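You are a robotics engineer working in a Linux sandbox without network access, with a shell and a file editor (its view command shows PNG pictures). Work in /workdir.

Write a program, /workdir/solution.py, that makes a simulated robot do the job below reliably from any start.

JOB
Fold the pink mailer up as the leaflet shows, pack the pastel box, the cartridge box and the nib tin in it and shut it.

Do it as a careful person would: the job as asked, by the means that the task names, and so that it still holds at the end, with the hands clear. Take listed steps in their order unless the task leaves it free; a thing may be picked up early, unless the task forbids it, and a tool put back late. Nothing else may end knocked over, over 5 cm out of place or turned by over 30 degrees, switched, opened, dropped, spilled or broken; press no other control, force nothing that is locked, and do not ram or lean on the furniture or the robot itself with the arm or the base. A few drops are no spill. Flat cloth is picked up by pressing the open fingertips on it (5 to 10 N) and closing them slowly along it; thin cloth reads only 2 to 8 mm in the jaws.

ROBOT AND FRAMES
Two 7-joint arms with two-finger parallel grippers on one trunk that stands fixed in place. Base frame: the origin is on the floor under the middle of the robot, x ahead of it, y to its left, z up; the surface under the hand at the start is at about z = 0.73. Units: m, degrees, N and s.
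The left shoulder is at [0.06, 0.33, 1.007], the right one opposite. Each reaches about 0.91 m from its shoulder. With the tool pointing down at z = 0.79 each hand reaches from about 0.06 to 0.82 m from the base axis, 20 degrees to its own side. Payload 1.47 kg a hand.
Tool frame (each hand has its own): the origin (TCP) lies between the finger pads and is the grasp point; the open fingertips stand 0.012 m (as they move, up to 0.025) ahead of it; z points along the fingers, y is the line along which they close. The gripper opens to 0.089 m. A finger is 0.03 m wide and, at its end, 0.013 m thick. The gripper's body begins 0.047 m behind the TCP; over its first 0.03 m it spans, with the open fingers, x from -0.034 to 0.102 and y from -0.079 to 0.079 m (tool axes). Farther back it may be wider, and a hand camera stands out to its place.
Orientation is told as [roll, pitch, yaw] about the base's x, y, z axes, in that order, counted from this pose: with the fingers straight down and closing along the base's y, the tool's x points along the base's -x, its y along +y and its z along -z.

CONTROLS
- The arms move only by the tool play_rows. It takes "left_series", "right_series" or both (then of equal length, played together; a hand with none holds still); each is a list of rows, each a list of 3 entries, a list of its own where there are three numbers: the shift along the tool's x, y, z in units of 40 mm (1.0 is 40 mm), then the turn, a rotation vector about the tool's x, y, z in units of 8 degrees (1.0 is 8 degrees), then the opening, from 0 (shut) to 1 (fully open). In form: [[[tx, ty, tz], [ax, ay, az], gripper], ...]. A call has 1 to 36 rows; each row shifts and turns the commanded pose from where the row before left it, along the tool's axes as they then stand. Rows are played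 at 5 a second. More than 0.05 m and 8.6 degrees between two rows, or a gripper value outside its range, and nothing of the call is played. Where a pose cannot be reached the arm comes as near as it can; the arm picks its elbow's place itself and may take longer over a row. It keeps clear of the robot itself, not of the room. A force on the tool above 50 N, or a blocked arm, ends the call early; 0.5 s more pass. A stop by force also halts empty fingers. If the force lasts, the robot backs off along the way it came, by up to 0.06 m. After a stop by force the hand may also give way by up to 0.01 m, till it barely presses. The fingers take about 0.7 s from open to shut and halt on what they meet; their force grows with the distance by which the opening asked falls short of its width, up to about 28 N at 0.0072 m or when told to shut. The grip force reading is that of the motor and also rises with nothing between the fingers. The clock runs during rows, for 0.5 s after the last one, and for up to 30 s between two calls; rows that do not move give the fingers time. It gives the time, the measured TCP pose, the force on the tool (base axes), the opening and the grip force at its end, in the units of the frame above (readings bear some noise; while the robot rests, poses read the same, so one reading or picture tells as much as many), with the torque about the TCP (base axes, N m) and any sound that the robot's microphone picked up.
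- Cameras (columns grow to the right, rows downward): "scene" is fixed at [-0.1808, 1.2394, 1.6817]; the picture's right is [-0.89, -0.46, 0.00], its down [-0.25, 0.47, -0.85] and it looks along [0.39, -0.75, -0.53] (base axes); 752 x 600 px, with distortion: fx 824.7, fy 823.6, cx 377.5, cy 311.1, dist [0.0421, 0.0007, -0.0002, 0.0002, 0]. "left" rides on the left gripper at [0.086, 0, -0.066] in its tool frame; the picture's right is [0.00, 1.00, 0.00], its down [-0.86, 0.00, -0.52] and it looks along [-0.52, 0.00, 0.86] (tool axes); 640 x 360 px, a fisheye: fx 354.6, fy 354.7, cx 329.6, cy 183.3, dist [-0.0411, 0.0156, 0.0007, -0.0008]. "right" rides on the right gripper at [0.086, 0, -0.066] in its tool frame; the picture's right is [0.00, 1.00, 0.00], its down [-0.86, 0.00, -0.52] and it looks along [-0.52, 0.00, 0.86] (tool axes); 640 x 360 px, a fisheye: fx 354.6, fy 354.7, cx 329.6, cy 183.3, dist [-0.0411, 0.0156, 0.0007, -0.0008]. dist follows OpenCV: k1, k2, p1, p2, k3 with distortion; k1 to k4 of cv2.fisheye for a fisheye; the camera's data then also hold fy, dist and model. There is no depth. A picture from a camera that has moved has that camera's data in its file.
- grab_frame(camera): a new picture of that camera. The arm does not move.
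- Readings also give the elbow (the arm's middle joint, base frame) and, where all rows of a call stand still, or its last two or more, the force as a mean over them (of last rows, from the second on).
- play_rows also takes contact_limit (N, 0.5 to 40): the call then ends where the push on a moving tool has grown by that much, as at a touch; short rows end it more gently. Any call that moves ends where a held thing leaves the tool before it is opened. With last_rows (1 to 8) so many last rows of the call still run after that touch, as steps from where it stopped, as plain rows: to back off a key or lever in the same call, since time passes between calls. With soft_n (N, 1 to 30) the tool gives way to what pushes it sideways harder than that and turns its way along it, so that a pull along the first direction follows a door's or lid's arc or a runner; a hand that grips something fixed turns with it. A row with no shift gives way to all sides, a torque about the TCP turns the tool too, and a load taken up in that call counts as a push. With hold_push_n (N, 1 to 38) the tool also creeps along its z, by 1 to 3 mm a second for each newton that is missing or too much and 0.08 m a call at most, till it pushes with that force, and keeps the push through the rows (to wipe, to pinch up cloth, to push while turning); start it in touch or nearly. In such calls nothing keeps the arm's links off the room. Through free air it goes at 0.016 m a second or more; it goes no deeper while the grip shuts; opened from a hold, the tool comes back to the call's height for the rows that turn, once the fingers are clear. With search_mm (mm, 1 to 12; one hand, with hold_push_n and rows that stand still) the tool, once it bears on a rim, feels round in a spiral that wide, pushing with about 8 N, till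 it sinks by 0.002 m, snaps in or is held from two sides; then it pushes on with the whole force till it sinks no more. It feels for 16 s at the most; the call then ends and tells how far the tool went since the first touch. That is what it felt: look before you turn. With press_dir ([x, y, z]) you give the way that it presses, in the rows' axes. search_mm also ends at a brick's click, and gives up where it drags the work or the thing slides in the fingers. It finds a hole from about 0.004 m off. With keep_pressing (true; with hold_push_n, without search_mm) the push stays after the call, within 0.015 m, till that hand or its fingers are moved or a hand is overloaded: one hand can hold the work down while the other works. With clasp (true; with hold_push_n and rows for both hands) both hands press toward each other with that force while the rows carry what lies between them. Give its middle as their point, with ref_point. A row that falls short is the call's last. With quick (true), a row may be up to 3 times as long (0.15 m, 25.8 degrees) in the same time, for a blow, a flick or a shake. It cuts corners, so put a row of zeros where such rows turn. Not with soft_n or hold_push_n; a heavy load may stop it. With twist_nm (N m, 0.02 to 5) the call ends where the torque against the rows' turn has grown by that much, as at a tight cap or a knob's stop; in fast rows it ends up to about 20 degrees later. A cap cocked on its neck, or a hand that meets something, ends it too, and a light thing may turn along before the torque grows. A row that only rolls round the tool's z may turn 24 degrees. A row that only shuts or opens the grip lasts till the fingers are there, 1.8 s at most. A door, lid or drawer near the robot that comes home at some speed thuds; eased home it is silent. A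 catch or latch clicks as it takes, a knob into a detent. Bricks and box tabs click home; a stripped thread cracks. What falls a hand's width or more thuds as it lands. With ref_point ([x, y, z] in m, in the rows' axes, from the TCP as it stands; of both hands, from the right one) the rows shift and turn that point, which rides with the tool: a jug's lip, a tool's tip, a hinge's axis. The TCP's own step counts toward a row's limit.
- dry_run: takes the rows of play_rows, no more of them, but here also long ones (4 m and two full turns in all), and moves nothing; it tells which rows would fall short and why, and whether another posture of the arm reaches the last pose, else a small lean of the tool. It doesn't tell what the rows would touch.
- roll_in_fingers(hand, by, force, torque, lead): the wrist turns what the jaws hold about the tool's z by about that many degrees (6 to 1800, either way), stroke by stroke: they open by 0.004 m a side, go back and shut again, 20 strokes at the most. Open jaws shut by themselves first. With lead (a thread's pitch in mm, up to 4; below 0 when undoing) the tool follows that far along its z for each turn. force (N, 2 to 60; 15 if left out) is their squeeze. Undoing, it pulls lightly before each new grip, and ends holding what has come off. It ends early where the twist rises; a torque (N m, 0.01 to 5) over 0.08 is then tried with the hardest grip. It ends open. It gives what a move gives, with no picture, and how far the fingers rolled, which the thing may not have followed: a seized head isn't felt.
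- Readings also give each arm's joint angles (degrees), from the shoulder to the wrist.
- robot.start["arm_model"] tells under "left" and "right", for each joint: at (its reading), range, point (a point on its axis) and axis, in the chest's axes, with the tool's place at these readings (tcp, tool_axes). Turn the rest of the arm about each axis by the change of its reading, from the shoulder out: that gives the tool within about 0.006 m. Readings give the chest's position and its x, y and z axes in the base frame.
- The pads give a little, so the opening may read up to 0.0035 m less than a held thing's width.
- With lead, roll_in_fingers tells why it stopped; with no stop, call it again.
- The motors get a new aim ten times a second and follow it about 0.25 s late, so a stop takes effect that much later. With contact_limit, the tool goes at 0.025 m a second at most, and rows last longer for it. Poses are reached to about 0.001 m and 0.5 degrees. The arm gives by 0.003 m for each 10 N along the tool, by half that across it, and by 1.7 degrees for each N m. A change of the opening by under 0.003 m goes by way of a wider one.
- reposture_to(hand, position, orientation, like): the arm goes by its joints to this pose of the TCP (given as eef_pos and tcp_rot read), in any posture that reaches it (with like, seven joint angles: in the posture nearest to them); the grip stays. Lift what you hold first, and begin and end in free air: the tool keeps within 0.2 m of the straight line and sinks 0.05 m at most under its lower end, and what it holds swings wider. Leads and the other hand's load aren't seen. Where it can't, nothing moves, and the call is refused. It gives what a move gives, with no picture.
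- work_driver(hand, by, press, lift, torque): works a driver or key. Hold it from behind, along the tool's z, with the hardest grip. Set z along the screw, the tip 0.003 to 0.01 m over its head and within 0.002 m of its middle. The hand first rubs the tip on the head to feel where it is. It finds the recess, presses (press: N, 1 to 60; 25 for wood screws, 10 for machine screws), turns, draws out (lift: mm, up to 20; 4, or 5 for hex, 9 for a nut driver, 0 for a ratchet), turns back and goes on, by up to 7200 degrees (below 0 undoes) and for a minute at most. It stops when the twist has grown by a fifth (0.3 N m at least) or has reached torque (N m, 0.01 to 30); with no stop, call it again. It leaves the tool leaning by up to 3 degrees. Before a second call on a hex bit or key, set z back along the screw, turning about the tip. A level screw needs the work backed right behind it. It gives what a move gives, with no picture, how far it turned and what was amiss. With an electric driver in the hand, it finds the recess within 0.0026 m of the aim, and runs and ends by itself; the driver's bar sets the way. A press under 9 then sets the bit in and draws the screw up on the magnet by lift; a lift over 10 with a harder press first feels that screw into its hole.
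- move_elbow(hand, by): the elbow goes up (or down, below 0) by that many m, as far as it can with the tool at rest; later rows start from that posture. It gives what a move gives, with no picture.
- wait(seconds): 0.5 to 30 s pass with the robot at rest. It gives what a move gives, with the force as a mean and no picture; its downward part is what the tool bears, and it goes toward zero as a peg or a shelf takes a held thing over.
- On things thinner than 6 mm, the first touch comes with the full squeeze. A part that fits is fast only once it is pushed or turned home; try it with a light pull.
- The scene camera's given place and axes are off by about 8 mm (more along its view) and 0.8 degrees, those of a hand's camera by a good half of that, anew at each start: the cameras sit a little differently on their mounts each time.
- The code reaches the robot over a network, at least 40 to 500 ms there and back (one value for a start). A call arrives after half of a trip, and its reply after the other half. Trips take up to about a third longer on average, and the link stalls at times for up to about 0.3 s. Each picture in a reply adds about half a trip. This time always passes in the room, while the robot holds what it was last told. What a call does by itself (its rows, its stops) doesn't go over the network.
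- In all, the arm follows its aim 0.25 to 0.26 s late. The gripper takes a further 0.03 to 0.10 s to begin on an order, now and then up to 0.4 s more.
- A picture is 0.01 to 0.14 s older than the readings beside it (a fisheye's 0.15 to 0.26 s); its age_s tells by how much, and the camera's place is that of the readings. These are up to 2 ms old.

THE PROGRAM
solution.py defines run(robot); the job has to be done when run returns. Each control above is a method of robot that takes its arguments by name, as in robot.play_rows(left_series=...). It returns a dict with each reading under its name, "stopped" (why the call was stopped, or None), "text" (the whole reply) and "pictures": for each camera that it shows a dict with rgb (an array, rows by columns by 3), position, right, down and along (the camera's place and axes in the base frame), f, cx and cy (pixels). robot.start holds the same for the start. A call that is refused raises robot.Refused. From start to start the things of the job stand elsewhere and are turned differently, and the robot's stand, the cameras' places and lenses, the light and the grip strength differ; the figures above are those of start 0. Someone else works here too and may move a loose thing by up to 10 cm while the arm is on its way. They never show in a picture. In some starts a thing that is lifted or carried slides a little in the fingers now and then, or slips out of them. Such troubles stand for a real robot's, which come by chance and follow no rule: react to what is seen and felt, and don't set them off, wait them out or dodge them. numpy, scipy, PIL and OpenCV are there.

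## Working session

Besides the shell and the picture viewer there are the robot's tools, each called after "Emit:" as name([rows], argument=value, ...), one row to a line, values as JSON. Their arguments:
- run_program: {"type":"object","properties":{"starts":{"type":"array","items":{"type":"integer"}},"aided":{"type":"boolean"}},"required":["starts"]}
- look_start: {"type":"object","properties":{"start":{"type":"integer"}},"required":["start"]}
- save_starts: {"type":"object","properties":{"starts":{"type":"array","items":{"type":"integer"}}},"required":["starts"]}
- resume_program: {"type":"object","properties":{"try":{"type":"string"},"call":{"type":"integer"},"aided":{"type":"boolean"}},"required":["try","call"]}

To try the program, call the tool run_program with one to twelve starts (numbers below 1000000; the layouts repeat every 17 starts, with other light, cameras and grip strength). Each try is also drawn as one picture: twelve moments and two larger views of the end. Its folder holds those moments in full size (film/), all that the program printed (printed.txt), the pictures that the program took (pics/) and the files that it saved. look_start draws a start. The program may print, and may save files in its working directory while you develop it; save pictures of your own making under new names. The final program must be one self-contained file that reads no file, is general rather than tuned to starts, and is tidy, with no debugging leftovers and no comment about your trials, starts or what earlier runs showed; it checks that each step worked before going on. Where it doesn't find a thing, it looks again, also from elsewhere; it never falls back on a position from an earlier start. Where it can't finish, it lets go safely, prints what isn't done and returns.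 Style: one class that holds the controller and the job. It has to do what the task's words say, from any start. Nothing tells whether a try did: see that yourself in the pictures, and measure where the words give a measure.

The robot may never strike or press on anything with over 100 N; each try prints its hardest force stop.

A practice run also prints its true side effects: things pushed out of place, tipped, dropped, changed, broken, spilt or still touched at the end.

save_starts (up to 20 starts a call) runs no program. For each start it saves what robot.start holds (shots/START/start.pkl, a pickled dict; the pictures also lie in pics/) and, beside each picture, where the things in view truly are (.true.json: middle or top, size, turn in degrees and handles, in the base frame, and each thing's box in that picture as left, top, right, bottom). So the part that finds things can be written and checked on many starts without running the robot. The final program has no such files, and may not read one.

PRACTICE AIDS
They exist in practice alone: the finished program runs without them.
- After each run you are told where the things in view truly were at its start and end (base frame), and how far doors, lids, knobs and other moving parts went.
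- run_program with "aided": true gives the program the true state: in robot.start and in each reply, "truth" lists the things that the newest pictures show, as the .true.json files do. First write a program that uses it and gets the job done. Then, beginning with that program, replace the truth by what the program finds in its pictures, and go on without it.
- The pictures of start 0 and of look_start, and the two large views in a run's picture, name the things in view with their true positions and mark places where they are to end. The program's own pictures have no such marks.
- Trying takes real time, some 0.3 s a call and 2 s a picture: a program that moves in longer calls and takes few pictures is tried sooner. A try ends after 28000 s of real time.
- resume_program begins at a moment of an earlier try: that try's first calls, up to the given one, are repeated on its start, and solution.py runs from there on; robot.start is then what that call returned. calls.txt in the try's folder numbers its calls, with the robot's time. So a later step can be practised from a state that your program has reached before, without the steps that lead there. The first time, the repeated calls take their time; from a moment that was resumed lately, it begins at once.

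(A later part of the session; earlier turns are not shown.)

Emit:
run_program(starts=[326,327,328,329,330,331,332,333,334,335,336,337])

```text
start 326: the program ran to its end; ended at 1181 s after 457 calls; force stops 0; side effects: none; picture: runs/161_start326/film.png
truly, at the start (base frame, m): pink mailer middle [0.592, -0.103, 0.732], turned 139.0 degrees; pastel box middle [0.47, 0.104, 0.739], turned -73.0 degrees; pink mailer inside top [0.59, -0.106, 0.734], turned 139.0 degrees; cartridge box middle [0.673, -0.003, 0.738], turned 89.0 degrees; nib tin middle [0.614, 0.153, 0.738], turned 45.0 degrees; teal art marker cap middle [0.52, 0.189, 0.74], turned 82.0 degrees; orange art marker cap middle [0.536, 0.241, 0.74], turned 89.0 degrees; yellow art marker cap middle [0.428, 0.186, 0.74], turned 102.0 degrees; purple art marker cap middle [0.53, 0.292, 0.74], turned 98.0 degrees; blue art marker cap middle [0.407, 0.236, 0.74], turned 102.0 degrees; red art marker cap middle [0.417, 0.297, 0.74], turned 87.0 degrees; green art marker cap middle [0.529, 0.346, 0.74], turned 80.0 degrees; pink mailer right lid wing middle [0.42, -0.154, 0.731], turned to 0.2 degrees (shut 90.0, open 0.0); pink art marker cap middle [0.406, 0.342, 0.74], turned 103.0 degrees; pink mailer right back ear middle [0.463, -0.09, 0.731], turned to 0.1 degrees (shut 90.0, open 0.0); pink mailer lid middle [0.493, -0.218, 0.731], turned to 0.2 degrees (shut 90.0, open 0.0)
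truly, at the end (base frame, m): pink mailer middle [0.493, -0.077, 0.731], turned -92.0 degrees; pastel box middle [0.492, -0.079, 0.742], turned -3.0 degrees; pink mailer inside top [0.497, -0.077, 0.733], turned -92.0 degrees; cartridge box middle [0.484, -0.125, 0.741], turned 177.0 degrees; nib tin middle [0.486, -0.034, 0.741], turned 178.0 degrees; pink mailer lid middle [0.493, -0.077, 0.784], turned to 91.4 degrees (shut 90.0, open 0.0); pink mailer left wall top middle [0.496, 0.008, 0.787], turned to 78.4 degrees (shut 90.0, open 0.0); pink mailer front wall middle [0.444, -0.075, 0.759], turned to 89.1 degrees (shut 90.0, open 0.0); pink mailer tuck flap middle [0.447, -0.075, 0.758], turned to 88.1 degrees (shut 90.0, open 0.0); pink mailer left lid wing middle [0.496, -0.001, 0.764], turned to 93.8 degrees (shut 90.0, open 0.0); pink mailer left inner wall middle [0.495, 0.005, 0.761], turned to 100.7 degrees (shut 90.0, open 0.0); pink mailer left front ear middle [0.467, 0.009, 0.758], turned to 89.4 degrees (shut 90.0, open 0.0); pink mailer left outer wall middle [0.496, 0.012, 0.759], turned to 89.6 degrees (shut 90.0, open 0.0); pink mailer right wall top middle [0.49, -0.162, 0.787], turned to 79.8 degrees (shut 90.0, open 0.0); pink mailer back wall middle [0.541, -0.078, 0.759], turned to 91.4 degrees (shut 90.0, open 0.0); pink mailer right lid wing middle [0.492, -0.152, 0.764], turned to 94.2 degrees (shut 90.0, open 0.0)
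truly, parts that move: pink mailer right lid wing turns from 90 (shut) to 0 (open) degrees: 0.2 at the start, 0.2 to 172 on the way, 94.2 at the end; pink mailer right back ear turns from 90 (shut) to 0 (open) degrees: 0.1 at the start, -39.3 to 146.6 on the way, 89.4 at the end; pink mailer lid turns from 90 (shut) to 0 (open) degrees: 0.2 at the start, -4.3 to 91.4 on the way, 91.4 at the end; pink mailer back wall turns from 90 (shut) to 0 (open) degrees: 0.9 at the start, 0 to 92.8 on the way, 91.4 at the end; pink mailer tuck flap turns from 90 (shut) to 0 (open) degrees: 0.1 at the start, 0.1 to 111.1 on the way, 88.1 at the end; pink mailer right outer wall turns from 90 (shut) to 0 (open) degrees: -0.1 at the start, -0.3 to 90.5 on the way, 89.6 at the end; pink mailer right wall top turns from 90 (shut) to 0 (open) degrees: 0.3 at the start, -0 to 82.5 on the way, 79.8 at the end; pink mailer right inner wall turns from 90 (shut) to 0 (open) degrees: 0.2 at the start, -0.1 to 122.7 on the way, 99.3 at the end
The mailer is folded, packed and shut.

start 327: the program ran to its end; ended at 987 s after 360 calls; force stops 1, the hardest at 50 N; side effects: none; picture: runs/161_start327/film.png
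truly, at the start (base frame, m): pink mailer middle [0.539, -0.137, 0.731], turned -76.0 degrees; pastel box middle [0.48, 0.156, 0.739], turned 63.0 degrees; pink mailer inside top [0.543, -0.136, 0.733], turned -76.0 degrees; cartridge box middle [0.624, 0.083, 0.738], turned -16.0 degrees; nib tin middle [0.734, 0.051, 0.738], turned -31.0 degrees; yellow art marker cap middle [0.478, 0.236, 0.74], turned 102.0 degrees; pink mailer front wall middle [0.465, -0.156, 0.731], turned to 0.0 degrees (shut 90.0, open 0.0); blue art marker cap middle [0.457, 0.286, 0.74], turned 102.0 degrees; pink mailer right front ear middle [0.491, -0.258, 0.731], turned to -0.0 degrees (shut 90.0, open 0.0); pink mailer left front ear middle [0.441, -0.052, 0.731], turned to -0.0 degrees (shut 90.0, open 0.0); teal art marker cap middle [0.57, 0.239, 0.74], turned 82.0 degrees; red art marker cap middle [0.467, 0.347, 0.74], turned 87.0 degrees; pink mailer right outer wall middle [0.566, -0.25, 0.731], turned to -0.0 degrees (shut 90.0, open 0.0); pink mailer left outer wall middle [0.511, -0.025, 0.731], turned to -0.0 degrees (shut 90.0, open 0.0); pink mailer left inner wall middle [0.497, 0.034, 0.731], turned to -0.0 degrees (shut 90.0, open 0.0); orange art marker cap middle [0.586, 0.291, 0.74], turned 89.0 degrees
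truly, at the end (base frame, m): pink mailer middle [0.475, -0.028, 0.731], turned -88.0 degrees; pastel box middle [0.474, -0.03, 0.742], turned 1.0 degrees; pink mailer inside top [0.479, -0.028, 0.733], turned -88.0 degrees; cartridge box middle [0.468, -0.077, 0.741], turned 2.0 degrees; nib tin middle [0.462, 0.016, 0.741], turned 2.0 degrees; pink mailer lid middle [0.475, -0.028, 0.784], turned to 91.4 degrees (shut 90.0, open 0.0); pink mailer left wall top middle [0.471, 0.057, 0.787], turned to 78.8 degrees (shut 90.0, open 0.0); pink mailer front wall middle [0.426, -0.03, 0.759], turned to 89.1 degrees (shut 90.0, open 0.0); pink mailer tuck flap middle [0.429, -0.03, 0.758], turned to 88.1 degrees (shut 90.0, open 0.0); pink mailer left lid wing middle [0.473, 0.048, 0.764], turned to 94.4 degrees (shut 90.0, open 0.0); pink mailer left inner wall middle [0.471, 0.054, 0.761], turned to 100.3 degrees (shut 90.0, open 0.0); pink mailer left front ear middle [0.443, 0.056, 0.758], turned to 89.4 degrees (shut 90.0, open 0.0); pink mailer left outer wall middle [0.471, 0.061, 0.759], turned to 89.6 degrees (shut 90.0, open 0.0); pink mailer right wall top middle [0.479, -0.113, 0.787], turned to 82.4 degrees (shut 90.0, open 0.0); pink mailer back wall middle [0.523, -0.026, 0.759], turned to 91.4 degrees (shut 90.0, open 0.0); pink mailer right lid wing middle [0.479, -0.103, 0.764], turned to 94.4 degrees (shut 90.0, open 0.0)
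truly, parts that move: pink mailer front wall turns from 90 (shut) to 0 (open) degrees: 0 at the start, -0.1 to 146.8 on the way, 89.1 at the end; pink mailer right front ear turns from 90 (shut) to 0 (open) degrees: -0 at the start, -27.9 to 172 on the way, 89.5 at the end; pink mailer left front ear turns from 90 (shut) to 0 (open) degrees: -0 at the start, -27.9 to 172 on the way, 89.4 at the end; pink mailer right outer wall turns from 90 (shut) to 0 (open) degrees: -0 at the start, -0 to 90.6 on the way, 89.5 at the end; pink mailer left outer wall turns from 90 (shut) to 0 (open) degrees: -0 at the start, -13.5 to 90.5 on the way, 89.6 at the end; pink mailer left inner wall turns from 90 (shut) to 0 (open) degrees: -0 at the start, -0 to 121.6 on the way, 100.3 at the end; pink mailer right wall top turns from 90 (shut) to 0 (open) degrees: -0 at the start, -0 to 85.4 on the way, 82.4 at the end; pink mailer left wall top turns from 90 (shut) to 0 (open) degrees: -0 at the start, -0.2 to 84.7 on the way, 78.8 at the end
The mailer is folded, packed and shut.

start 328: the program ran to its end; ended at 997 s after 430 calls; force stops 0; side effects: none; picture: runs/161_start328/film.png
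truly, at the start (base frame, m): pink mailer middle [0.637, -0.207, 0.733], turned -112.0 degrees; pastel box middle [0.519, 0.044, 0.739], turned 146.0 degrees; pink mailer inside top [0.64, -0.208, 0.735], turned -112.0 degrees; cartridge box middle [0.692, 0.157, 0.738], turned 72.0 degrees; nib tin middle [0.61, 0.038, 0.738], turned 89.0 degrees; pink mailer right front ear middle [0.527, -0.276, 0.732], turned to 1.0 degrees (shut 90.0, open 0.0); pink mailer front wall middle [0.566, -0.178, 0.733], turned to 0.1 degrees (shut 90.0, open 0.0); pink mailer right outer wall middle [0.593, -0.314, 0.732], turned to 0.9 degrees (shut 90.0, open 0.0); pink mailer right wall top middle [0.581, -0.342, 0.732], turned to 0.1 degrees (shut 90.0, open 0.0); yellow art marker cap middle [0.528, 0.236, 0.74], turned 102.0 degrees; pink mailer left front ear middle [0.608, -0.08, 0.735], turned to -0.1 degrees (shut 90.0, open 0.0); pink mailer right inner wall middle [0.57, -0.37, 0.732], turned to 0.1 degrees (shut 90.0, open 0.0); blue art marker cap middle [0.507, 0.286, 0.74], turned 102.0 degrees; teal art marker cap middle [0.62, 0.239, 0.74], turned 82.0 degrees; pink mailer right back ear middle [0.666, -0.333, 0.732], turned to 1.1 degrees (shut 90.0, open 0.0); pink mailer left outer wall middle [0.681, -0.099, 0.735], turned to -0.1 degrees (shut 90.0, open 0.0)
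truly, at the end (base frame, m): pink mailer middle [0.522, -0.098, 0.731], turned -86.0 degrees; pink mailer lid middle [0.522, -0.098, 0.784], turned to 91.4 degrees (shut 90.0, open 0.0); pink mailer right wall top middle [0.527, -0.183, 0.787], turned to 82.7 degrees (shut 90.0, open 0.0); pink mailer front wall middle [0.472, -0.102, 0.759], turned to 87.4 degrees (shut 90.0, open 0.0); pink mailer tuck flap middle [0.475, -0.101, 0.758], turned to 88.1 degrees (shut 90.0, open 0.0); pink mailer right lid wing middle [0.528, -0.174, 0.764], turned to 93.4 degrees (shut 90.0, open 0.0); pink mailer right front ear middle [0.498, -0.185, 0.758], turned to 89.5 degrees (shut 90.0, open 0.0); pink mailer right inner wall middle [0.527, -0.18, 0.761], turned to 96.5 degrees (shut 90.0, open 0.0); pink mailer right outer wall middle [0.527, -0.187, 0.759], turned to 89.5 degrees (shut 90.0, open 0.0); pink mailer left wall top middle [0.516, -0.013, 0.787], turned to 79.3 degrees (shut 90.0, open 0.0); pink mailer back wall middle [0.57, -0.095, 0.759], turned to 91.4 degrees (shut 90.0, open 0.0); pink mailer left lid wing middle [0.518, -0.023, 0.764], turned to 93.5 degrees (shut 90.0, open 0.0); pink mailer left inner wall middle [0.517, -0.017, 0.761], turned to 99.8 degrees (shut 90.0, open 0.0); pink mailer left front ear middle [0.488, -0.015, 0.758], turned to 89.5 degrees (shut 90.0, open 0.0); pink mailer left outer wall middle [0.516, -0.01, 0.759], turned to 89.6 degrees (shut 90.0, open 0.0); yellow art marker cap middle [0.528, 0.236, 0.74], turned 102.0 degrees
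truly, parts that move: pink mailer right front ear turns from 90 (shut) to 0 (open) degrees: 1 at the start, -27.9 to 171.4 on the way, 89.5 at the end; pink mailer front wall turns from 90 (shut) to 0 (open) degrees: 0.1 at the start, -0.1 to 146.6 on the way, 87.4 at the end; pink mailer right outer wall turns from 90 (shut) to 0 (open) degrees: 0.9 at the start, -0 to 90.5 on the way, 89.5 at the end; pink mailer right wall top turns from 90 (shut) to 0 (open) degrees: 0.1 at the start, -0.8 to 86.4 on the way, 82.7 at the end; pink mailer left front ear turns from 90 (shut) to 0 (open) degrees: -0.1 at the start, -27.9 to 172 on the way, 89.5 at the end; pink mailer right inner wall turns from 90 (shut) to 0 (open) degrees: 0.1 at the start, -0.4 to 124.6 on the way, 96.5 at the end; pink mailer right back ear turns from 90 (shut) to 0 (open) degrees: 1.1 at the start, -39.8 to 148.4 on the way, 89.4 at the end; pink mailer left outer wall turns from 90 (shut) to 0 (open) degrees: -0.1 at the start, -12.5 to 90.6 on the way, 89.6 at the end
The mailer is folded, packed and shut.

start 329: the program ran to its end; ended at 934 s after 383 calls; force stops 0; side effects: none; picture: runs/161_start329/film.png
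truly, at the start (base frame, m): pink mailer middle [0.61, -0.076, 0.731], turned 153.0 degrees; pastel box middle [0.48, 0.109, 0.739], turned -24.0 degrees; pink mailer inside top [0.609, -0.079, 0.733], turned 153.0 degrees; cartridge box middle [0.742, 0.167, 0.738], turned -146.0 degrees; nib tin middle [0.595, 0.11, 0.738], turned 103.0 degrees; pink mailer right lid wing middle [0.455, -0.166, 0.731], turned to 0.0 degrees (shut 90.0, open 0.0); pink mailer right back ear middle [0.482, -0.094, 0.731], turned to 0.0 degrees (shut 90.0, open 0.0); pink mailer lid middle [0.541, -0.21, 0.731], turned to -0.0 degrees (shut 90.0, open 0.0); pink mailer back wall middle [0.575, -0.144, 0.731], turned to -0.0 degrees (shut 90.0, open 0.0); pink mailer tuck flap middle [0.508, -0.273, 0.731], turned to -0.0 degrees (shut 90.0, open 0.0); pink mailer right outer wall middle [0.507, -0.022, 0.731], turned to -0.0 degrees (shut 90.0, open 0.0); pink mailer right wall top middle [0.48, -0.008, 0.731], turned to -0.0 degrees (shut 90.0, open 0.0); pink mailer right inner wall middle [0.453, 0.006, 0.731], turned to -0.0 degrees (shut 90.0, open 0.0); yellow art marker cap middle [0.428, 0.236, 0.74], turned 102.0 degrees; blue art marker cap middle [0.407, 0.286, 0.74], turned 102.0 degrees; pink mailer left lid wing middle [0.627, -0.255, 0.731], turned to 0.0 degrees (shut 90.0, open 0.0)
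truly, at the end (base frame, m): pink mailer middle [0.495, -0.026, 0.731], turned -90.0 degrees; pastel box middle [0.494, -0.028, 0.742], turned -1.0 degrees; pink mailer inside top [0.499, -0.026, 0.733], turned -90.0 degrees; cartridge box middle [0.486, -0.074, 0.741], turned 179.0 degrees; nib tin middle [0.485, 0.018, 0.741], turned -1.0 degrees; pink mailer lid middle [0.495, -0.026, 0.784], turned to 91.4 degrees (shut 90.0, open 0.0); pink mailer left wall top middle [0.495, 0.06, 0.787], turned to 79.0 degrees (shut 90.0, open 0.0); pink mailer front wall middle [0.445, -0.026, 0.759], turned to 87.4 degrees (shut 90.0, open 0.0); pink mailer tuck flap middle [0.448, -0.026, 0.758], turned to 88.1 degrees (shut 90.0, open 0.0); pink mailer left lid wing middle [0.496, 0.05, 0.764], turned to 93.5 degrees (shut 90.0, open 0.0); pink mailer left front ear middle [0.466, 0.06, 0.758], turned to 89.4 degrees (shut 90.0, open 0.0); pink mailer left inner wall middle [0.495, 0.056, 0.761], turned to 100.1 degrees (shut 90.0, open 0.0); pink mailer left outer wall middle [0.495, 0.063, 0.759], turned to 89.6 degrees (shut 90.0, open 0.0); pink mailer right wall top middle [0.495, -0.111, 0.787], turned to 87.1 degrees (shut 90.0, open 0.0); pink mailer back wall middle [0.543, -0.026, 0.759], turned to 91.4 degrees (shut 90.0, open 0.0); pink mailer right lid wing middle [0.496, -0.101, 0.764], turned to 93.6 degrees (shut 90.0, open 0.0)
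truly, parts that move: pink mailer right lid wing turns from 90 (shut) to 0 (open) degrees: 0 at the start, -0.1 to 172 on the way, 93.6 at the end; pink mailer right back ear turns from 90 (shut) to 0 (open) degrees: 0 at the start, -39.3 to 145.9 on the way, 89.4 at the end; pink mailer lid turns from 90 (shut) to 0 (open) degrees: -0 at the start, -5.5 to 91.4 on the way, 91.4 at the end; pink mailer back wall turns from 90 (shut) to 0 (open) degrees: -0 at the start, -0.1 to 92.8 on the way, 91.4 at the end; pink mailer tuck flap turns from 90 (shut) to 0 (open) degrees: -0 at the start, -0 to 110.7 on the way, 88.1 at the end; pink mailer right outer wall turns from 90 (shut) to 0 (open) degrees: -0 at the start, -0 to 90.5 on the way, 89.5 at the end; pink mailer right wall top turns from 90 (shut) to 0 (open) degrees: -0 at the start, -0.1 to 90.3 on the way, 87.1 at the end; pink mailer right inner wall turns from 90 (shut) to 0 (open) degrees: -0 at the start, -0 to 123.9 on the way, 92.2 at the end
The mailer is folded, packed and shut.

start 330: the program ran to its end; ended at 1010 s after 410 calls; force stops 2, the hardest at 50 N; side effects: none; picture: runs/161_start330/film.png
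truly, at the start (base frame, m): pink mailer middle [0.437, -0.103, 0.731], turned 153.0 degrees; pastel box middle [0.569, 0.239, 0.739], turned -79.0 degrees; pink mailer inside top [0.435, -0.107, 0.733], turned 153.0 degrees; cartridge box middle [0.627, 0.059, 0.738], turned 164.0 degrees; nib tin middle [0.417, 0.169, 0.738], turned -126.0 degrees; teal art marker cap middle [0.47, 0.289, 0.74], turned 82.0 degrees; orange art marker cap middle [0.486, 0.341, 0.74], turned 89.0 degrees; purple art marker cap middle [0.48, 0.392, 0.74], turned 98.0 degrees; pink mailer back wall middle [0.403, -0.172, 0.731], turned to -0.0 degrees (shut 90.0, open 0.0); yellow art marker cap middle [0.378, 0.286, 0.74], turned 102.0 degrees; green art marker cap middle [0.479, 0.446, 0.74], turned 80.0 degrees; pink mailer left back ear middle [0.498, -0.218, 0.731], turned to 0.0 degrees (shut 90.0, open 0.0); pink mailer left outer wall middle [0.541, -0.155, 0.731], turned to -0.0 degrees (shut 90.0, open 0.0); pink mailer front wall middle [0.471, -0.035, 0.731], turned to 0.0 degrees (shut 90.0, open 0.0); pink mailer lid middle [0.369, -0.239, 0.731], turned to -0.0 degrees (shut 90.0, open 0.0); pink mailer left wall top middle [0.568, -0.169, 0.731], turned to -0.0 degrees (shut 90.0, open 0.0)
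truly, at the end (base frame, m): pink mailer middle [0.498, -0.021, 0.731], turned -90.0 degrees; pastel box middle [0.495, -0.023, 0.742], turned 179.0 degrees; pink mailer inside top [0.502, -0.021, 0.733], turned -90.0 degrees; cartridge box middle [0.491, -0.068, 0.741], turned 179.0 degrees; nib tin middle [0.486, 0.022, 0.741], turned 0.0 degrees; pink mailer lid middle [0.498, -0.021, 0.784], turned to 91.4 degrees (shut 90.0, open 0.0); pink mailer left wall top middle [0.498, 0.064, 0.787], turned to 78.4 degrees (shut 90.0, open 0.0); pink mailer front wall middle [0.446, -0.021, 0.758], turned to 82.2 degrees (shut 90.0, open 0.0); pink mailer tuck flap middle [0.452, -0.021, 0.758], turned to 87.9 degrees (shut 90.0, open 0.0); pink mailer left lid wing middle [0.499, 0.055, 0.764], turned to 93.7 degrees (shut 90.0, open 0.0); pink mailer left front ear middle [0.467, 0.064, 0.76], turned to 89.4 degrees (shut 90.0, open 0.0); pink mailer left inner wall middle [0.498, 0.061, 0.761], turned to 100.7 degrees (shut 90.0, open 0.0); pink mailer left outer wall middle [0.498, 0.068, 0.759], turned to 89.6 degrees (shut 90.0, open 0.0); pink mailer right wall top middle [0.498, -0.106, 0.787], turned to 82.5 degrees (shut 90.0, open 0.0); pink mailer back wall middle [0.547, -0.021, 0.759], turned to 91.4 degrees (shut 90.0, open 0.0); pink mailer right lid wing middle [0.499, -0.097, 0.764], turned to 93.6 degrees (shut 90.0, open 0.0)
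truly, parts that move: pink mailer back wall turns from 90 (shut) to 0 (open) degrees: -0 at the start, -0 to 92.8 on the way, 91.4 at the end; pink mailer left back ear turns from 90 (shut) to 0 (open) degrees: 0 at the start, -36 to 144.5 on the way, 89.4 at the end; pink mailer left outer wall turns from 90 (shut) to 0 (open) degrees: -0 at the start, -11.2 to 90.6 on the way, 89.6 at the end; pink mailer front wall turns from 90 (shut) to 0 (open) degrees: 0 at the start, -0.1 to 149.3 on the way, 82.2 at the end; pink mailer lid turns from 90 (shut) to 0 (open) degrees: -0 at the start, -4.5 to 91.4 on the way, 91.4 at the end; pink mailer left wall top turns from 90 (shut) to 0 (open) degrees: -0 at the start, -0.3 to 82.5 on the way, 78.4 at the end; pink mailer right front ear turns from 90 (shut) to 0 (open) degrees: -0 at the start, -39 to 171.3 on the way, 89.4 at the end; pink mailer right inner wall turns from 90 (shut) to 0 (open) degrees: -0 at the start, -0 to 124 on the way, 96.6 at the end
The mailer is folded, packed and shut.

start 331: the program ran to its end; ended at 911 s after 362 calls; force stops 0; side effects: none; picture: runs/161_start331/film.png
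truly, at the start (base frame, m): pink mailer middle [0.353, -0.044, 0.731], turned -135.0 degrees; pastel box middle [0.279, 0.113, 0.739], turned 154.0 degrees; pink mailer inside top [0.356, -0.047, 0.733], turned -135.0 degrees; cartridge box middle [0.433, 0.189, 0.738], turned 19.0 degrees; nib tin middle [0.573, 0.104, 0.738], turned 36.0 degrees; pink mailer lid middle [0.46, -0.151, 0.731], turned to -0.0 degrees (shut 90.0, open 0.0); pink mailer back wall middle [0.407, -0.098, 0.731], turned to -0.0 degrees (shut 90.0, open 0.0); pink mailer right lid wing middle [0.392, -0.22, 0.731], turned to 0.0 degrees (shut 90.0, open 0.0); pink mailer tuck flap middle [0.51, -0.201, 0.731], turned to -0.0 degrees (shut 90.0, open 0.0); pink mailer right back ear middle [0.331, -0.172, 0.731], turned to 0.0 degrees (shut 90.0, open 0.0); pink mailer left lid wing middle [0.529, -0.083, 0.731], turned to 0.0 degrees (shut 90.0, open 0.0); pink mailer left back ear middle [0.481, -0.022, 0.731], turned to 0.0 degrees (shut 90.0, open 0.0); pink mailer right outer wall middle [0.271, -0.126, 0.731], turned to -0.0 degrees (shut 90.0, open 0.0); teal art marker cap middle [0.42, 0.339, 0.74], turned 82.0 degrees; pink mailer left front ear middle [0.375, 0.084, 0.731], turned to -0.0 degrees (shut 90.0, open 0.0); pink mailer left inner wall middle [0.478, 0.081, 0.731], turned to -0.0 degrees (shut 90.0, open 0.0)
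truly, at the end (base frame, m): pink mailer middle [0.49, -0.021, 0.731], turned -89.0 degrees; pastel box middle [0.489, -0.022, 0.742], turned -179.0 degrees; pink mailer inside top [0.494, -0.021, 0.733], turned -89.0 degrees; cartridge box middle [0.484, -0.067, 0.741], turned 0.0 degrees; nib tin middle [0.476, 0.024, 0.741], turned -180.0 degrees; pink mailer lid middle [0.49, -0.021, 0.784], turned to 91.4 degrees (shut 90.0, open 0.0); pink mailer left wall top middle [0.489, 0.064, 0.787], turned to 82.7 degrees (shut 90.0, open 0.0); pink mailer front wall middle [0.44, -0.022, 0.759], turned to 88.1 degrees (shut 90.0, open 0.0); pink mailer tuck flap middle [0.444, -0.022, 0.758], turned to 88.1 degrees (shut 90.0, open 0.0); pink mailer left lid wing middle [0.49, 0.055, 0.764], turned to 93.8 degrees (shut 90.0, open 0.0); pink mailer left front ear middle [0.46, 0.064, 0.758], turned to 89.4 degrees (shut 90.0, open 0.0); pink mailer left inner wall middle [0.489, 0.06, 0.761], turned to 96.5 degrees (shut 90.0, open 0.0); pink mailer left outer wall middle [0.489, 0.067, 0.759], turned to 89.5 degrees (shut 90.0, open 0.0); pink mailer right wall top middle [0.491, -0.106, 0.787], turned to 80.4 degrees (shut 90.0, open 0.0); pink mailer back wall middle [0.538, -0.02, 0.759], turned to 91.4 degrees (shut 90.0, open 0.0); pink mailer right lid wing middle [0.492, -0.097, 0.764], turned to 94.0 degrees (shut 90.0, open 0.0)
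truly, parts that move: pink mailer lid turns from 90 (shut) to 0 (open) degrees: -0 at the start, -4.6 to 91.4 on the way, 91.4 at the end; pink mailer back wall turns from 90 (shut) to 0 (open) degrees: -0 at the start, -0 to 92.8 on the way, 91.4 at the end; pink mailer right lid wing turns from 90 (shut) to 0 (open) degrees: 0 at the start, -0.2 to 172 on the way, 94 at the end; pink mailer tuck flap turns from 90 (shut) to 0 (open) degrees: -0 at the start, -0 to 111 on the way, 88.1 at the end; pink mailer right back ear turns from 90 (shut) to 0 (open) degrees: 0 at the start, -38.4 to 146.7 on the way, 89.4 at the end; pink mailer left lid wing turns from 90 (shut) to 0 (open) degrees: 0 at the start, 0 to 172 on the way, 93.8 at the end; pink mailer left back ear turns from 90 (shut) to 0 (open) degrees: 0 at the start, -37.7 to 145.7 on the way, 89.4 at the end; pink mailer right outer wall turns from 90 (shut) to 0 (open) degrees: -0 at the start, -0 to 90.6 on the way, 89.6 at the end
The mailer is folded, packed and shut.

start 332: the program ran to its end; ended at 904 s after 356 calls; force stops 0; side effects: none; picture: runs/161_start332/film.png
truly, at the start (base frame, m): pink mailer middle [0.509, -0.264, 0.731], turned -62.0 degrees; pastel box middle [0.487, 0.055, 0.739], turned -98.0 degrees; pink mailer inside top [0.513, -0.262, 0.733], turned -62.0 degrees; cartridge box middle [0.724, 0.031, 0.738], turned -136.0 degrees; nib tin middle [0.567, 0.03, 0.738], turned -178.0 degrees; pink mailer left front ear middle [0.393, -0.206, 0.731], turned to -0.0 degrees (shut 90.0, open 0.0); pink mailer left outer wall middle [0.455, -0.162, 0.731], turned to -0.0 degrees (shut 90.0, open 0.0); pink mailer front wall middle [0.442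, -0.3, 0.731], turned to 0.0 degrees (shut 90.0, open 0.0); pink mailer left wall top middle [0.44, -0.135, 0.731], turned to -0.0 degrees (shut 90.0, open 0.0); yellow art marker cap middle [0.428, 0.136, 0.74], turned 102.0 degrees; pink mailer left inner wall middle [0.426, -0.108, 0.731], turned to -0.0 degrees (shut 90.0, open 0.0); blue art marker cap middle [0.407, 0.186, 0.74], turned 102.0 degrees; pink mailer left back ear middle [0.526, -0.135, 0.731], turned to 0.0 degrees (shut 90.0, open 0.0); teal art marker cap middle [0.52, 0.139, 0.74], turned 82.0 degrees; pink mailer back wall middle [0.577, -0.228, 0.731], turned to -0.0 degrees (shut 90.0, open 0.0); red art marker cap middle [0.417, 0.247, 0.74], turned 87.0 degrees
truly, at the end (base frame, m): pink mailer middle [0.492, -0.131, 0.731], turned -90.0 degrees; pink mailer lid middle [0.492, -0.131, 0.784], turned to 91.4 degrees (shut 90.0, open 0.0); pink mailer right wall top middle [0.492, -0.216, 0.787], turned to 81.8 degrees (shut 90.0, open 0.0); pink mailer front wall middle [0.44, -0.131, 0.759], turned to 84.1 degrees (shut 90.0, open 0.0); pink mailer tuck flap middle [0.446, -0.131, 0.758], turned to 88.0 degrees (shut 90.0, open 0.0); pink mailer right lid wing middle [0.493, -0.206, 0.764], turned to 93.8 degrees (shut 90.0, open 0.0); pink mailer right front ear middle [0.462, -0.216, 0.76], turned to 89.4 degrees (shut 90.0, open 0.0); pink mailer right inner wall middle [0.492, -0.212, 0.761], turned to 97.3 degrees (shut 90.0, open 0.0); pink mailer right outer wall middle [0.492, -0.219, 0.759], turned to 89.5 degrees (shut 90.0, open 0.0); pink mailer left wall top middle [0.492, -0.045, 0.787], turned to 79.8 degrees (shut 90.0, open 0.0); pink mailer back wall middle [0.541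, -0.13, 0.759], turned to 91.4 degrees (shut 90.0, open 0.0); pink mailer left lid wing middle [0.493, -0.055, 0.764], turned to 93.7 degrees (shut 90.0, open 0.0); pink mailer left front ear middle [0.461, -0.046, 0.76], turned to 89.4 degrees (shut 90.0, open 0.0); pink mailer left inner wall middle [0.492, -0.049, 0.761], turned to 99.4 degrees (shut 90.0, open 0.0); pink mailer left outer wall middle [0.492, -0.042, 0.759], turned to 89.6 degrees (shut 90.0, open 0.0); yellow art marker cap middle [0.428, 0.136, 0.74], turned 102.0 degrees
truly, parts that move: pink mailer left front ear turns from 90 (shut) to 0 (open) degrees: -0 at the start, -28.4 to 172 on the way, 89.4 at the end; pink mailer left outer wall turns from 90 (shut) to 0 (open) degrees: -0 at the start, -11.1 to 90.6 on the way, 89.6 at the end; pink mailer front wall turns from 90 (shut) to 0 (open) degrees: 0 at the start, -0.1 to 147 on the way, 84.1 at the end; pink mailer left wall top turns from 90 (shut) to 0 (open) degrees: -0 at the start, -0.4 to 83.4 on the way, 79.8 at the end; pink mailer left inner wall turns from 90 (shut) to 0 (open) degrees: -0 at the start, -0 to 123.5 on the way, 99.4 at the end; pink mailer left back ear turns from 90 (shut) to 0 (open) degrees: 0 at the start, -37.6 to 146.8 on the way, 89.4 at the end; pink mailer back wall turns from 90 (shut) to 0 (open) degrees: -0 at the start, -0 to 92.8 on the way, 91.4 at the end; pink mailer right front ear turns from 90 (shut) to 0 (open) degrees: -0 at the start, -28.4 to 170.8 on the way, 89.4 at the end
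The mailer is folded, packed and shut.

start 333: the program ran to its end; ended at 894 s after 364 calls; force stops 0; side effects: none; picture: runs/161_start333/film.png
truly, at the start (base frame, m): pink mailer middle [0.561, -0.242, 0.731], turned -81.0 degrees; pastel box middle [0.435, -0.066, 0.739], turned 110.0 degrees; pink mailer inside top [0.565, -0.242, 0.733], turned -81.0 degrees; cartridge box middle [0.487, 0.033, 0.738], turned 105.0 degrees; nib tin middle [0.597, 0.026, 0.738], turned 0.0 degrees; yellow art marker cap middle [0.479, 0.135, 0.74], turned 102.0 degrees; blue art marker cap middle [0.457, 0.186, 0.74], turned 102.0 degrees; teal art marker cap middle [0.57, 0.139, 0.74], turned 82.0 degrees; red art marker cap middle [0.467, 0.247, 0.74], turned 87.0 degrees; orange art marker cap middle [0.586, 0.191, 0.74], turned 89.0 degrees; purple art marker cap middle [0.58, 0.242, 0.74], turned 98.0 degrees; pink art marker cap middle [0.456, 0.292, 0.74], turned 103.0 degrees; pink mailer right front ear middle [0.504, -0.359, 0.731], turned to -0.0 degrees (shut 90.0, open 0.0); green art marker cap middle [0.579, 0.296, 0.74], turned 80.0 degrees; pink mailer front wall middle [0.486, -0.255, 0.731], turned to 0.0 degrees (shut 90.0, open 0.0); pink mailer right outer wall middle [0.58, -0.357, 0.731], turned to -0.0 degrees (shut 90.0, open 0.0)
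truly, at the end (base frame, m): pink mailer middle [0.48, -0.133, 0.731], turned -85.0 degrees; pink mailer lid middle [0.48, -0.133, 0.785], turned to 90.9 degrees (shut 90.0, open 0.0); pink mailer right wall top middle [0.487, -0.218, 0.787], turned to 82.5 degrees (shut 90.0, open 0.0); pink mailer tuck flap middle [0.434, -0.136, 0.759], turned to 88.6 degrees (shut 90.0, open 0.0); pink mailer front wall middle [0.431, -0.137, 0.759], turned to 89.1 degrees (shut 90.0, open 0.0); pink mailer right lid wing middle [0.487, -0.208, 0.765], turned to 93.8 degrees (shut 90.0, open 0.0); pink mailer left wall top middle [0.473, -0.048, 0.787], turned to 84.6 degrees (shut 90.0, open 0.0); pink mailer right inner wall middle [0.486, -0.214, 0.761], turned to 96.7 degrees (shut 90.0, open 0.0); pink mailer right front ear middle [0.459, -0.22, 0.758], turned to 89.4 degrees (shut 90.0, open 0.0); pink mailer right outer wall middle [0.487, -0.221, 0.759], turned to 89.5 degrees (shut 90.0, open 0.0); pink mailer back wall middle [0.528, -0.129, 0.759], turned to 91.4 degrees (shut 90.0, open 0.0); pink mailer left lid wing middle [0.475, -0.057, 0.765], turned to 93.4 degrees (shut 90.0, open 0.0); pink mailer left inner wall middle [0.473, -0.052, 0.76], turned to 94.6 degrees (shut 90.0, open 0.0); pink mailer left outer wall middle [0.473, -0.044, 0.759], turned to 89.5 degrees (shut 90.0, open 0.0); yellow art marker cap middle [0.479, 0.135, 0.74], turned 102.0 degrees; blue art marker cap middle [0.457, 0.186, 0.74], turned 102.0 degrees
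truly, parts that move: pink mailer right front ear turns from 90 (shut) to 0 (open) degrees: -0 at the start, -27.9 to 170.1 on the way, 89.4 at the end; pink mailer front wall turns from 90 (shut) to 0 (open) degrees: 0 at the start, 0 to 146.9 on the way, 89.1 at the end; pink mailer right outer wall turns from 90 (shut) to 0 (open) degrees: -0 at the start, -0 to 90.6 on the way, 89.5 at the end; pink mailer right wall top turns from 90 (shut) to 0 (open) degrees: -0 at the start, -0 to 86.9 on the way, 82.5 at the end; pink mailer right inner wall turns from 90 (shut) to 0 (open) degrees: -0 at the start, -0 to 123.2 on the way, 96.7 at the end; pink mailer right back ear turns from 90 (shut) to 0 (open) degrees: 0 at the start, -39.8 to 147.5 on the way, 89.4 at the end; pink mailer left front ear turns from 90 (shut) to 0 (open) degrees: -0 at the start, -27.9 to 172 on the way, 89.4 at the end; pink mailer left outer wall turns from 90 (shut) to 0 (open) degrees: -0 at the start, -12 to 90.5 on the way, 89.5 at the end
The mailer is folded, packed and shut.

start 334: the program ran to its end; ended at 997 s after 359 calls; force stops 0; side effects: none; picture: runs/161_start334/film.png
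truly, at the start (base frame, m): pink mailer middle [0.565, -0.285, 0.731], turned -150.0 degrees; pastel box middle [0.51, 0.045, 0.739], turned -164.0 degrees; pink mailer inside top [0.567, -0.288, 0.733], turned -150.0 degrees; cartridge box middle [0.517, -0.088, 0.738], turned -128.0 degrees; nib tin middle [0.68, 0.137, 0.738], turned 74.0 degrees; pink mailer right wall top middle [0.438, -0.359, 0.731], turned to -0.0 degrees (shut 90.0, open 0.0); pink mailer right inner wall middle [0.412, -0.374, 0.731], turned to -0.0 degrees (shut 90.0, open 0.0); pink mailer right outer wall middle [0.465, -0.343, 0.731], turned to -0.0 degrees (shut 90.0, open 0.0); pink mailer right front ear middle [0.435, -0.274, 0.731], turned to -0.0 degrees (shut 90.0, open 0.0); pink mailer right back ear middle [0.511, -0.403, 0.731], turned to 0.0 degrees (shut 90.0, open 0.0); pink mailer front wall middle [0.526, -0.219, 0.731], turned to 0.0 degrees (shut 90.0, open 0.0); pink mailer back wall middle [0.603, -0.351, 0.731], turned to -0.0 degrees (shut 90.0, open 0.0); album spacer middle [0.432, -0.545, 0.747], turned -90.0 degrees; pink mailer right lid wing middle [0.558, -0.465, 0.731], turned to 0.0 degrees (shut 90.0, open 0.0); yellow art marker cap middle [0.478, 0.186, 0.74], turned 102.0 degrees; album spacer middle [0.476, -0.545, 0.747], turned -90.0 degrees
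truly, at the end (base frame, m): pink mailer middle [0.474, -0.083, 0.731], turned -87.0 degrees; pastel box middle [0.473, -0.088, 0.742], turned -178.0 degrees; pink mailer inside top [0.478, -0.083, 0.733], turned -87.0 degrees; cartridge box middle [0.466, -0.133, 0.741], turned -178.0 degrees; nib tin middle [0.459, -0.043, 0.741], turned 2.0 degrees; pink mailer lid middle [0.474, -0.083, 0.784], turned to 91.4 degrees (shut 90.0, open 0.0); pink mailer left wall top middle [0.47, 0.002, 0.787], turned to 82.1 degrees (shut 90.0, open 0.0); pink mailer front wall middle [0.425, -0.086, 0.759], turned to 89.0 degrees (shut 90.0, open 0.0); pink mailer tuck flap middle [0.428, -0.086, 0.758], turned to 88.1 degrees (shut 90.0, open 0.0); pink mailer left lid wing middle [0.472, -0.008, 0.764], turned to 94.5 degrees (shut 90.0, open 0.0); pink mailer left front ear middle [0.442, 0.0, 0.758], turned to 89.4 degrees (shut 90.0, open 0.0); pink mailer left inner wall middle [0.47, -0.002, 0.761], turned to 97.1 degrees (shut 90.0, open 0.0); pink mailer left outer wall middle [0.47, 0.005, 0.759], turned to 89.5 degrees (shut 90.0, open 0.0); pink mailer right wall top middle [0.478, -0.169, 0.787], turned to 79.0 degrees (shut 90.0, open 0.0); pink mailer back wall middle [0.522, -0.081, 0.759], turned to 91.4 degrees (shut 90.0, open 0.0); pink mailer right lid wing middle [0.478, -0.159, 0.764], turned to 94.8 degrees (shut 90.0, open 0.0)
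truly, parts that move: pink mailer right wall top turns from 90 (shut) to 0 (open) degrees: -0 at the start, -0 to 81.8 on the way, 79 at the end; pink mailer right inner wall turns from 90 (shut) to 0 (open) degrees: -0 at the start, -0 to 124.2 on the way, 100.2 at the end; pink mailer right outer wall turns from 90 (shut) to 0 (open) degrees: -0 at the start, -0 to 90.6 on the way, 89.6 at the end; pink mailer right front ear turns from 90 (shut) to 0 (open) degrees: -0 at the start, -31 to 171.4 on the way, 89.4 at the end; pink mailer right back ear turns from 90 (shut) to 0 (open) degrees: 0 at the start, -38.8 to 146.9 on the way, 89.4 at the end; pink mailer front wall turns from 90 (shut) to 0 (open) degrees: 0 at the start, -0.1 to 147.5 on the way, 89 at the end; pink mailer back wall turns from 90 (shut) to 0 (open) degrees: -0 at the start, -0.1 to 92.8 on the way, 91.4 at the end; pink mailer right lid wing turns from 90 (shut) to 0 (open) degrees: 0 at the start, 0 to 172 on the way, 94.8 at the end
The mailer is folded, packed and shut.

start 335: the program ran to its end; ended at 933 s after 358 calls; force stops 0; side effects: none; picture: runs/161_start335/film.png
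truly, at the start (base frame, m): pink mailer middle [0.452, -0.256, 0.731], turned -102.0 degrees; pastel box middle [0.571, 0.018, 0.739], turned -85.0 degrees; pink mailer inside top [0.456, -0.257, 0.733], turned -102.0 degrees; cartridge box middle [0.664, -0.066, 0.738], turned 124.0 degrees; nib tin middle [0.645, 0.115, 0.738], turned -45.0 degrees; teal art marker cap middle [0.52, 0.139, 0.74], turned 82.0 degrees; yellow art marker cap middle [0.428, 0.136, 0.74], turned 102.0 degrees; pink mailer front wall middle [0.377, -0.24, 0.731], turned to 0.0 degrees (shut 90.0, open 0.0); orange art marker cap middle [0.536, 0.191, 0.74], turned 89.0 degrees; pink mailer right front ear middle [0.356, -0.344, 0.731], turned to -0.0 degrees (shut 90.0, open 0.0); pink mailer left inner wall middle [0.489, -0.083, 0.731], turned to -0.0 degrees (shut 90.0, open 0.0); blue art marker cap middle [0.407, 0.186, 0.74], turned 102.0 degrees; pink mailer left wall top middle [0.483, -0.112, 0.731], turned to -0.0 degrees (shut 90.0, open 0.0); pink mailer left front ear middle [0.401, -0.136, 0.731], turned to -0.0 degrees (shut 90.0, open 0.0); purple art marker cap middle [0.53, 0.242, 0.74], turned 98.0 degrees; pink mailer right outer wall middle [0.427, -0.369, 0.731], turned to -0.0 degrees (shut 90.0, open 0.0)
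truly, at the end (base frame, m): pink mailer middle [0.495, -0.132, 0.731], turned -92.0 degrees; pink mailer lid middle [0.495, -0.132, 0.784], turned to 91.4 degrees (shut 90.0, open 0.0); pink mailer right wall top middle [0.492, -0.217, 0.787], turned to 77.6 degrees (shut 90.0, open 0.0); pink mailer front wall middle [0.444, -0.13, 0.759], turned to 86.1 degrees (shut 90.0, open 0.0); pink mailer tuck flap middle [0.448, -0.13, 0.758], turned to 88.0 degrees (shut 90.0, open 0.0); pink mailer right lid wing middle [0.493, -0.207, 0.764], turned to 94.0 degrees (shut 90.0, open 0.0); pink mailer right front ear middle [0.463, -0.216, 0.759], turned to 89.4 degrees (shut 90.0, open 0.0); pink mailer right inner wall middle [0.492, -0.213, 0.761], turned to 101.5 degrees (shut 90.0, open 0.0); pink mailer right outer wall middle [0.492, -0.22, 0.759], turned to 89.6 degrees (shut 90.0, open 0.0); pink mailer left wall top middle [0.497, -0.047, 0.787], turned to 78.8 degrees (shut 90.0, open 0.0); pink mailer back wall middle [0.543, -0.133, 0.759], turned to 91.4 degrees (shut 90.0, open 0.0); pink mailer left lid wing middle [0.498, -0.056, 0.764], turned to 94.0 degrees (shut 90.0, open 0.0); pink mailer left front ear middle [0.467, -0.046, 0.759], turned to 89.6 degrees (shut 90.0, open 0.0); pink mailer left inner wall middle [0.497, -0.05, 0.761], turned to 100.3 degrees (shut 90.0, open 0.0); pink mailer left outer wall middle [0.497, -0.043, 0.759], turned to 89.6 degrees (shut 90.0, open 0.0); yellow art marker cap middle [0.428, 0.136, 0.74], turned 102.0 degrees
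truly, parts that move: pink mailer front wall turns from 90 (shut) to 0 (open) degrees: 0 at the start, -0.1 to 149.5 on the way, 86.1 at the end; pink mailer right front ear turns from 90 (shut) to 0 (open) degrees: -0 at the start, -39.9 to 169.9 on the way, 89.4 at the end; pink mailer left inner wall turns from 90 (shut) to 0 (open) degrees: -0 at the start, -0 to 123.7 on the way, 100.3 at the end; pink mailer left wall top turns from 90 (shut) to 0 (open) degrees: -0 at the start, -0.3 to 82.4 on the way, 78.8 at the end; pink mailer left front ear turns from 90 (shut) to 0 (open) degrees: -0 at the start, -39.9 to 172 on the way, 89.6 at the end; pink mailer right outer wall turns from 90 (shut) to 0 (open) degrees: -0 at the start, -0 to 90.5 on the way, 89.6 at the end; pink mailer right wall top turns from 90 (shut) to 0 (open) degrees: -0 at the start, -0 to 81.6 on the way, 77.6 at the end; pink mailer right inner wall turns from 90 (shut) to 0 (open) degrees: -0 at the start, -0 to 123 on the way, 101.5 at the end
The mailer is folded, packed and shut.

start 336: the program ran to its end; ended at 1063 s after 440 calls; force stops 0; side effects: none; picture: runs/161_start336/film.png
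truly, at the start (base frame, m): pink mailer middle [0.56, -0.286, 0.731], turned -166.0 degrees; pastel box middle [0.414, -0.02, 0.739], turned -45.0 degrees; pink mailer inside top [0.561, -0.289, 0.733], turned -166.0 degrees; cartridge box middle [0.725, 0.021, 0.738], turned -134.0 degrees; nib tin middle [0.526, 0.037, 0.738], turned -84.0 degrees; yellow art marker cap middle [0.428, 0.186, 0.74], turned 102.0 degrees; teal art marker cap middle [0.52, 0.189, 0.74], turned 82.0 degrees; blue art marker cap middle [0.407, 0.236, 0.74], turned 102.0 degrees; orange art marker cap middle [0.536, 0.241, 0.74], turned 89.0 degrees; pink mailer right inner wall middle [0.389, -0.328, 0.731], turned to -0.0 degrees (shut 90.0, open 0.0); pink mailer right wall top middle [0.418, -0.321, 0.731], turned to -0.0 degrees (shut 90.0, open 0.0); pink mailer right outer wall middle [0.448, -0.313, 0.731], turned to -0.0 degrees (shut 90.0, open 0.0); pink mailer right back ear middle [0.475, -0.384, 0.731], turned to 0.0 degrees (shut 90.0, open 0.0); pink mailer right front ear middle [0.439, -0.238, 0.731], turned to -0.0 degrees (shut 90.0, open 0.0); pink mailer front wall middle [0.542, -0.212, 0.731], turned to 0.0 degrees (shut 90.0, open 0.0); purple art marker cap middle [0.53, 0.292, 0.74], turned 98.0 degrees
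truly, at the end (base frame, m): pink mailer middle [0.504, -0.085, 0.731], turned -88.0 degrees; pink mailer lid middle [0.505, -0.085, 0.784], turned to 92.3 degrees (shut 90.0, open 0.0); pink mailer right wall top middle [0.506, -0.17, 0.787], turned to 79.8 degrees (shut 90.0, open 0.0); pink mailer front wall middle [0.454, -0.086, 0.759], turned to 87.7 degrees (shut 90.0, open 0.0); pink mailer tuck flap middle [0.458, -0.086, 0.758], turned to 87.1 degrees (shut 90.0, open 0.0); pink mailer right lid wing middle [0.508, -0.161, 0.764], turned to 93.5 degrees (shut 90.0, open 0.0); pink mailer right front ear middle [0.477, -0.171, 0.758], turned to 89.4 degrees (shut 90.0, open 0.0); pink mailer right inner wall middle [0.506, -0.167, 0.761], turned to 99.3 degrees (shut 90.0, open 0.0); pink mailer right outer wall middle [0.506, -0.174, 0.759], turned to 89.6 degrees (shut 90.0, open 0.0); pink mailer left wall top middle [0.502, 0.0, 0.787], turned to 76.5 degrees (shut 90.0, open 0.0); pink mailer back wall middle [0.553, -0.084, 0.759], turned to 90.5 degrees (shut 90.0, open 0.0); pink mailer left lid wing middle [0.504, -0.009, 0.764], turned to 93.5 degrees (shut 90.0, open 0.0); pink mailer left inner wall middle [0.502, -0.004, 0.761], turned to 102.6 degrees (shut 90.0, open 0.0); pink mailer left front ear middle [0.473, -0.001, 0.758], turned to 89.4 degrees (shut 90.0, open 0.0); pink mailer left outer wall middle [0.502, 0.003, 0.759], turned to 89.6 degrees (shut 90.0, open 0.0); yellow art marker cap middle [0.428, 0.186, 0.74], turned 102.0 degrees
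truly, parts that move: pink mailer right inner wall turns from 90 (shut) to 0 (open) degrees: -0 at the start, -0 to 143 on the way, 99.3 at the end; pink mailer right wall top turns from 90 (shut) to 0 (open) degrees: -0 at the start, -0 to 85 on the way, 79.8 at the end; pink mailer right outer wall turns from 90 (shut) to 0 (open) degrees: -0 at the start, -0 to 90.5 on the way, 89.6 at the end; pink mailer right back ear turns from 90 (shut) to 0 (open) degrees: 0 at the start, -39.5 to 147 on the way, 89.4 at the end; pink mailer right front ear turns from 90 (shut) to 0 (open) degrees: -0 at the start, -29.1 to 172 on the way, 89.4 at the end; pink mailer front wall turns from 90 (shut) to 0 (open) degrees: 0 at the start, -0.1 to 147.1 on the way, 87.7 at the end; pink mailer right lid wing turns from 90 (shut) to 0 (open) degrees: 0 at the start, -0.4 to 172 on the way, 93.5 at the end; pink mailer back wall turns from 90 (shut) to 0 (open) degrees: -0 at the start, -0 to 92.8 on the way, 90.5 at the end
The mailer is folded, packed and shut.

start 337: the program ran to its end; ended at 701 s after 293 calls; force stops 1, the hardest at 50 N; side effects: none; picture: runs/161_start337/film.png
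truly, at the start (base frame, m): pink mailer middle [0.468, -0.264, 0.731], turned -63.0 degrees; pastel box middle [0.477, 0.057, 0.739], turned -98.0 degrees; pink mailer inside top [0.471, -0.262, 0.733], turned -63.0 degrees; cartridge box middle [0.57, -0.007, 0.738], turned 43.0 degrees; nib tin middle [0.672, -0.023, 0.738], turned -162.0 degrees; yellow art marker cap middle [0.428, 0.186, 0.74], turned 102.0 degrees; pink mailer front wall middle [0.4, -0.298, 0.731], turned to 0.0 degrees (shut 90.0, open 0.0); pink mailer left front ear middle [0.353, -0.203, 0.731], turned to -0.0 degrees (shut 90.0, open 0.0); pink mailer left outer wall middle [0.415, -0.16, 0.731], turned to -0.0 degrees (shut 90.0, open 0.0); pink mailer left inner wall middle [0.388, -0.106, 0.731], turned to -0.0 degrees (shut 90.0, open 0.0); blue art marker cap middle [0.407, 0.236, 0.74], turned 102.0 degrees; teal art marker cap middle [0.52, 0.189, 0.74], turned 82.0 degrees; pink mailer left wall top middle [0.401, -0.133, 0.731], turned to -0.0 degrees (shut 90.0, open 0.0); pink mailer right front ear middle [0.449, -0.392, 0.731], turned to -0.0 degrees (shut 90.0, open 0.0); pink mailer back wall middle [0.536, -0.229, 0.731], turned to -0.0 degrees (shut 90.0, open 0.0); pink mailer left back ear middle [0.487, -0.135, 0.731], turned to 0.0 degrees (shut 90.0, open 0.0)
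truly, at the end (base frame, m): pink mailer middle [0.457, -0.075, 0.731], turned -79.0 degrees; pastel box middle [0.63, 0.281, 0.739], turned 90.0 degrees; pink mailer inside top [0.461, -0.074, 0.733], turned -79.0 degrees; cartridge box middle [0.618, 0.193, 0.738], turned -90.0 degrees; nib tin middle [0.698, 0.126, 0.738], turned 90.0 degrees; pink mailer left wall top middle [0.441, 0.009, 0.787], turned to 81.9 degrees (shut 90.0, open 0.0); pink mailer left lid wing middle [0.494, 0.031, 0.834], turned to 0.2 degrees (shut 90.0, open 0.0); pink mailer left inner wall middle [0.442, 0.005, 0.761], turned to 97.2 degrees (shut 90.0, open 0.0); pink mailer lid middle [0.512, -0.064, 0.834], turned to 0.8 degrees (shut 90.0, open 0.0); pink mailer left front ear middle [0.409, 0.003, 0.76], turned to 89.6 degrees (shut 90.0, open 0.0); pink mailer left outer wall middle [0.44, 0.012, 0.759], turned to 89.5 degrees (shut 90.0, open 0.0); pink mailer tuck flap middle [0.516, -0.063, 0.905], turned to 1.2 degrees (shut 90.0, open 0.0); pink mailer front wall middle [0.405, -0.085, 0.758], turned to 81.3 degrees (shut 90.0, open 0.0); pink mailer back wall middle [0.507, -0.065, 0.759], turned to 85.6 degrees (shut 90.0, open 0.0); pink mailer right lid wing middle [0.53, -0.159, 0.834], turned to 0.3 degrees (shut 90.0, open 0.0); pink mailer right back ear middle [0.503, -0.154, 0.759], turned to 85.7 degrees (shut 90.0, open 0.0)
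truly, parts that move: pink mailer front wall turns from 90 (shut) to 0 (open) degrees: 0 at the start, -0.1 to 147.4 on the way, 81.3 at the end; pink mailer left front ear turns from 90 (shut) to 0 (open) degrees: -0 at the start, -30.6 to 172 on the way, 89.6 at the end; pink mailer left outer wall turns from 90 (shut) to 0 (open) degrees: -0 at the start, -11.7 to 90.5 on the way, 89.5 at the end; pink mailer left inner wall turns from 90 (shut) to 0 (open) degrees: -0 at the start, -0 to 123.1 on the way, 97.2 at the end; pink mailer left wall top turns from 90 (shut) to 0 (open) degrees: -0 at the start, -0.3 to 82.3 on the way, 81.9 at the end; pink mailer right front ear turns from 90 (shut) to 0 (open) degrees: -0 at the start, -30.6 to -0 on the way, -2.5 at the end; pink mailer back wall turns from 90 (shut) to 0 (open) degrees: -0 at the start, -0 to 92.8 on the way, 85.6 at the end; pink mailer left back ear turns from 90 (shut) to 0 (open) degrees: 0 at the start, -38.6 to 143.1 on the way, 89.4 at the end
Stopped: the right outer wall would not stay folded. Not done: the right wall, the tuck flap and wings, packing, shutting the lid.
```

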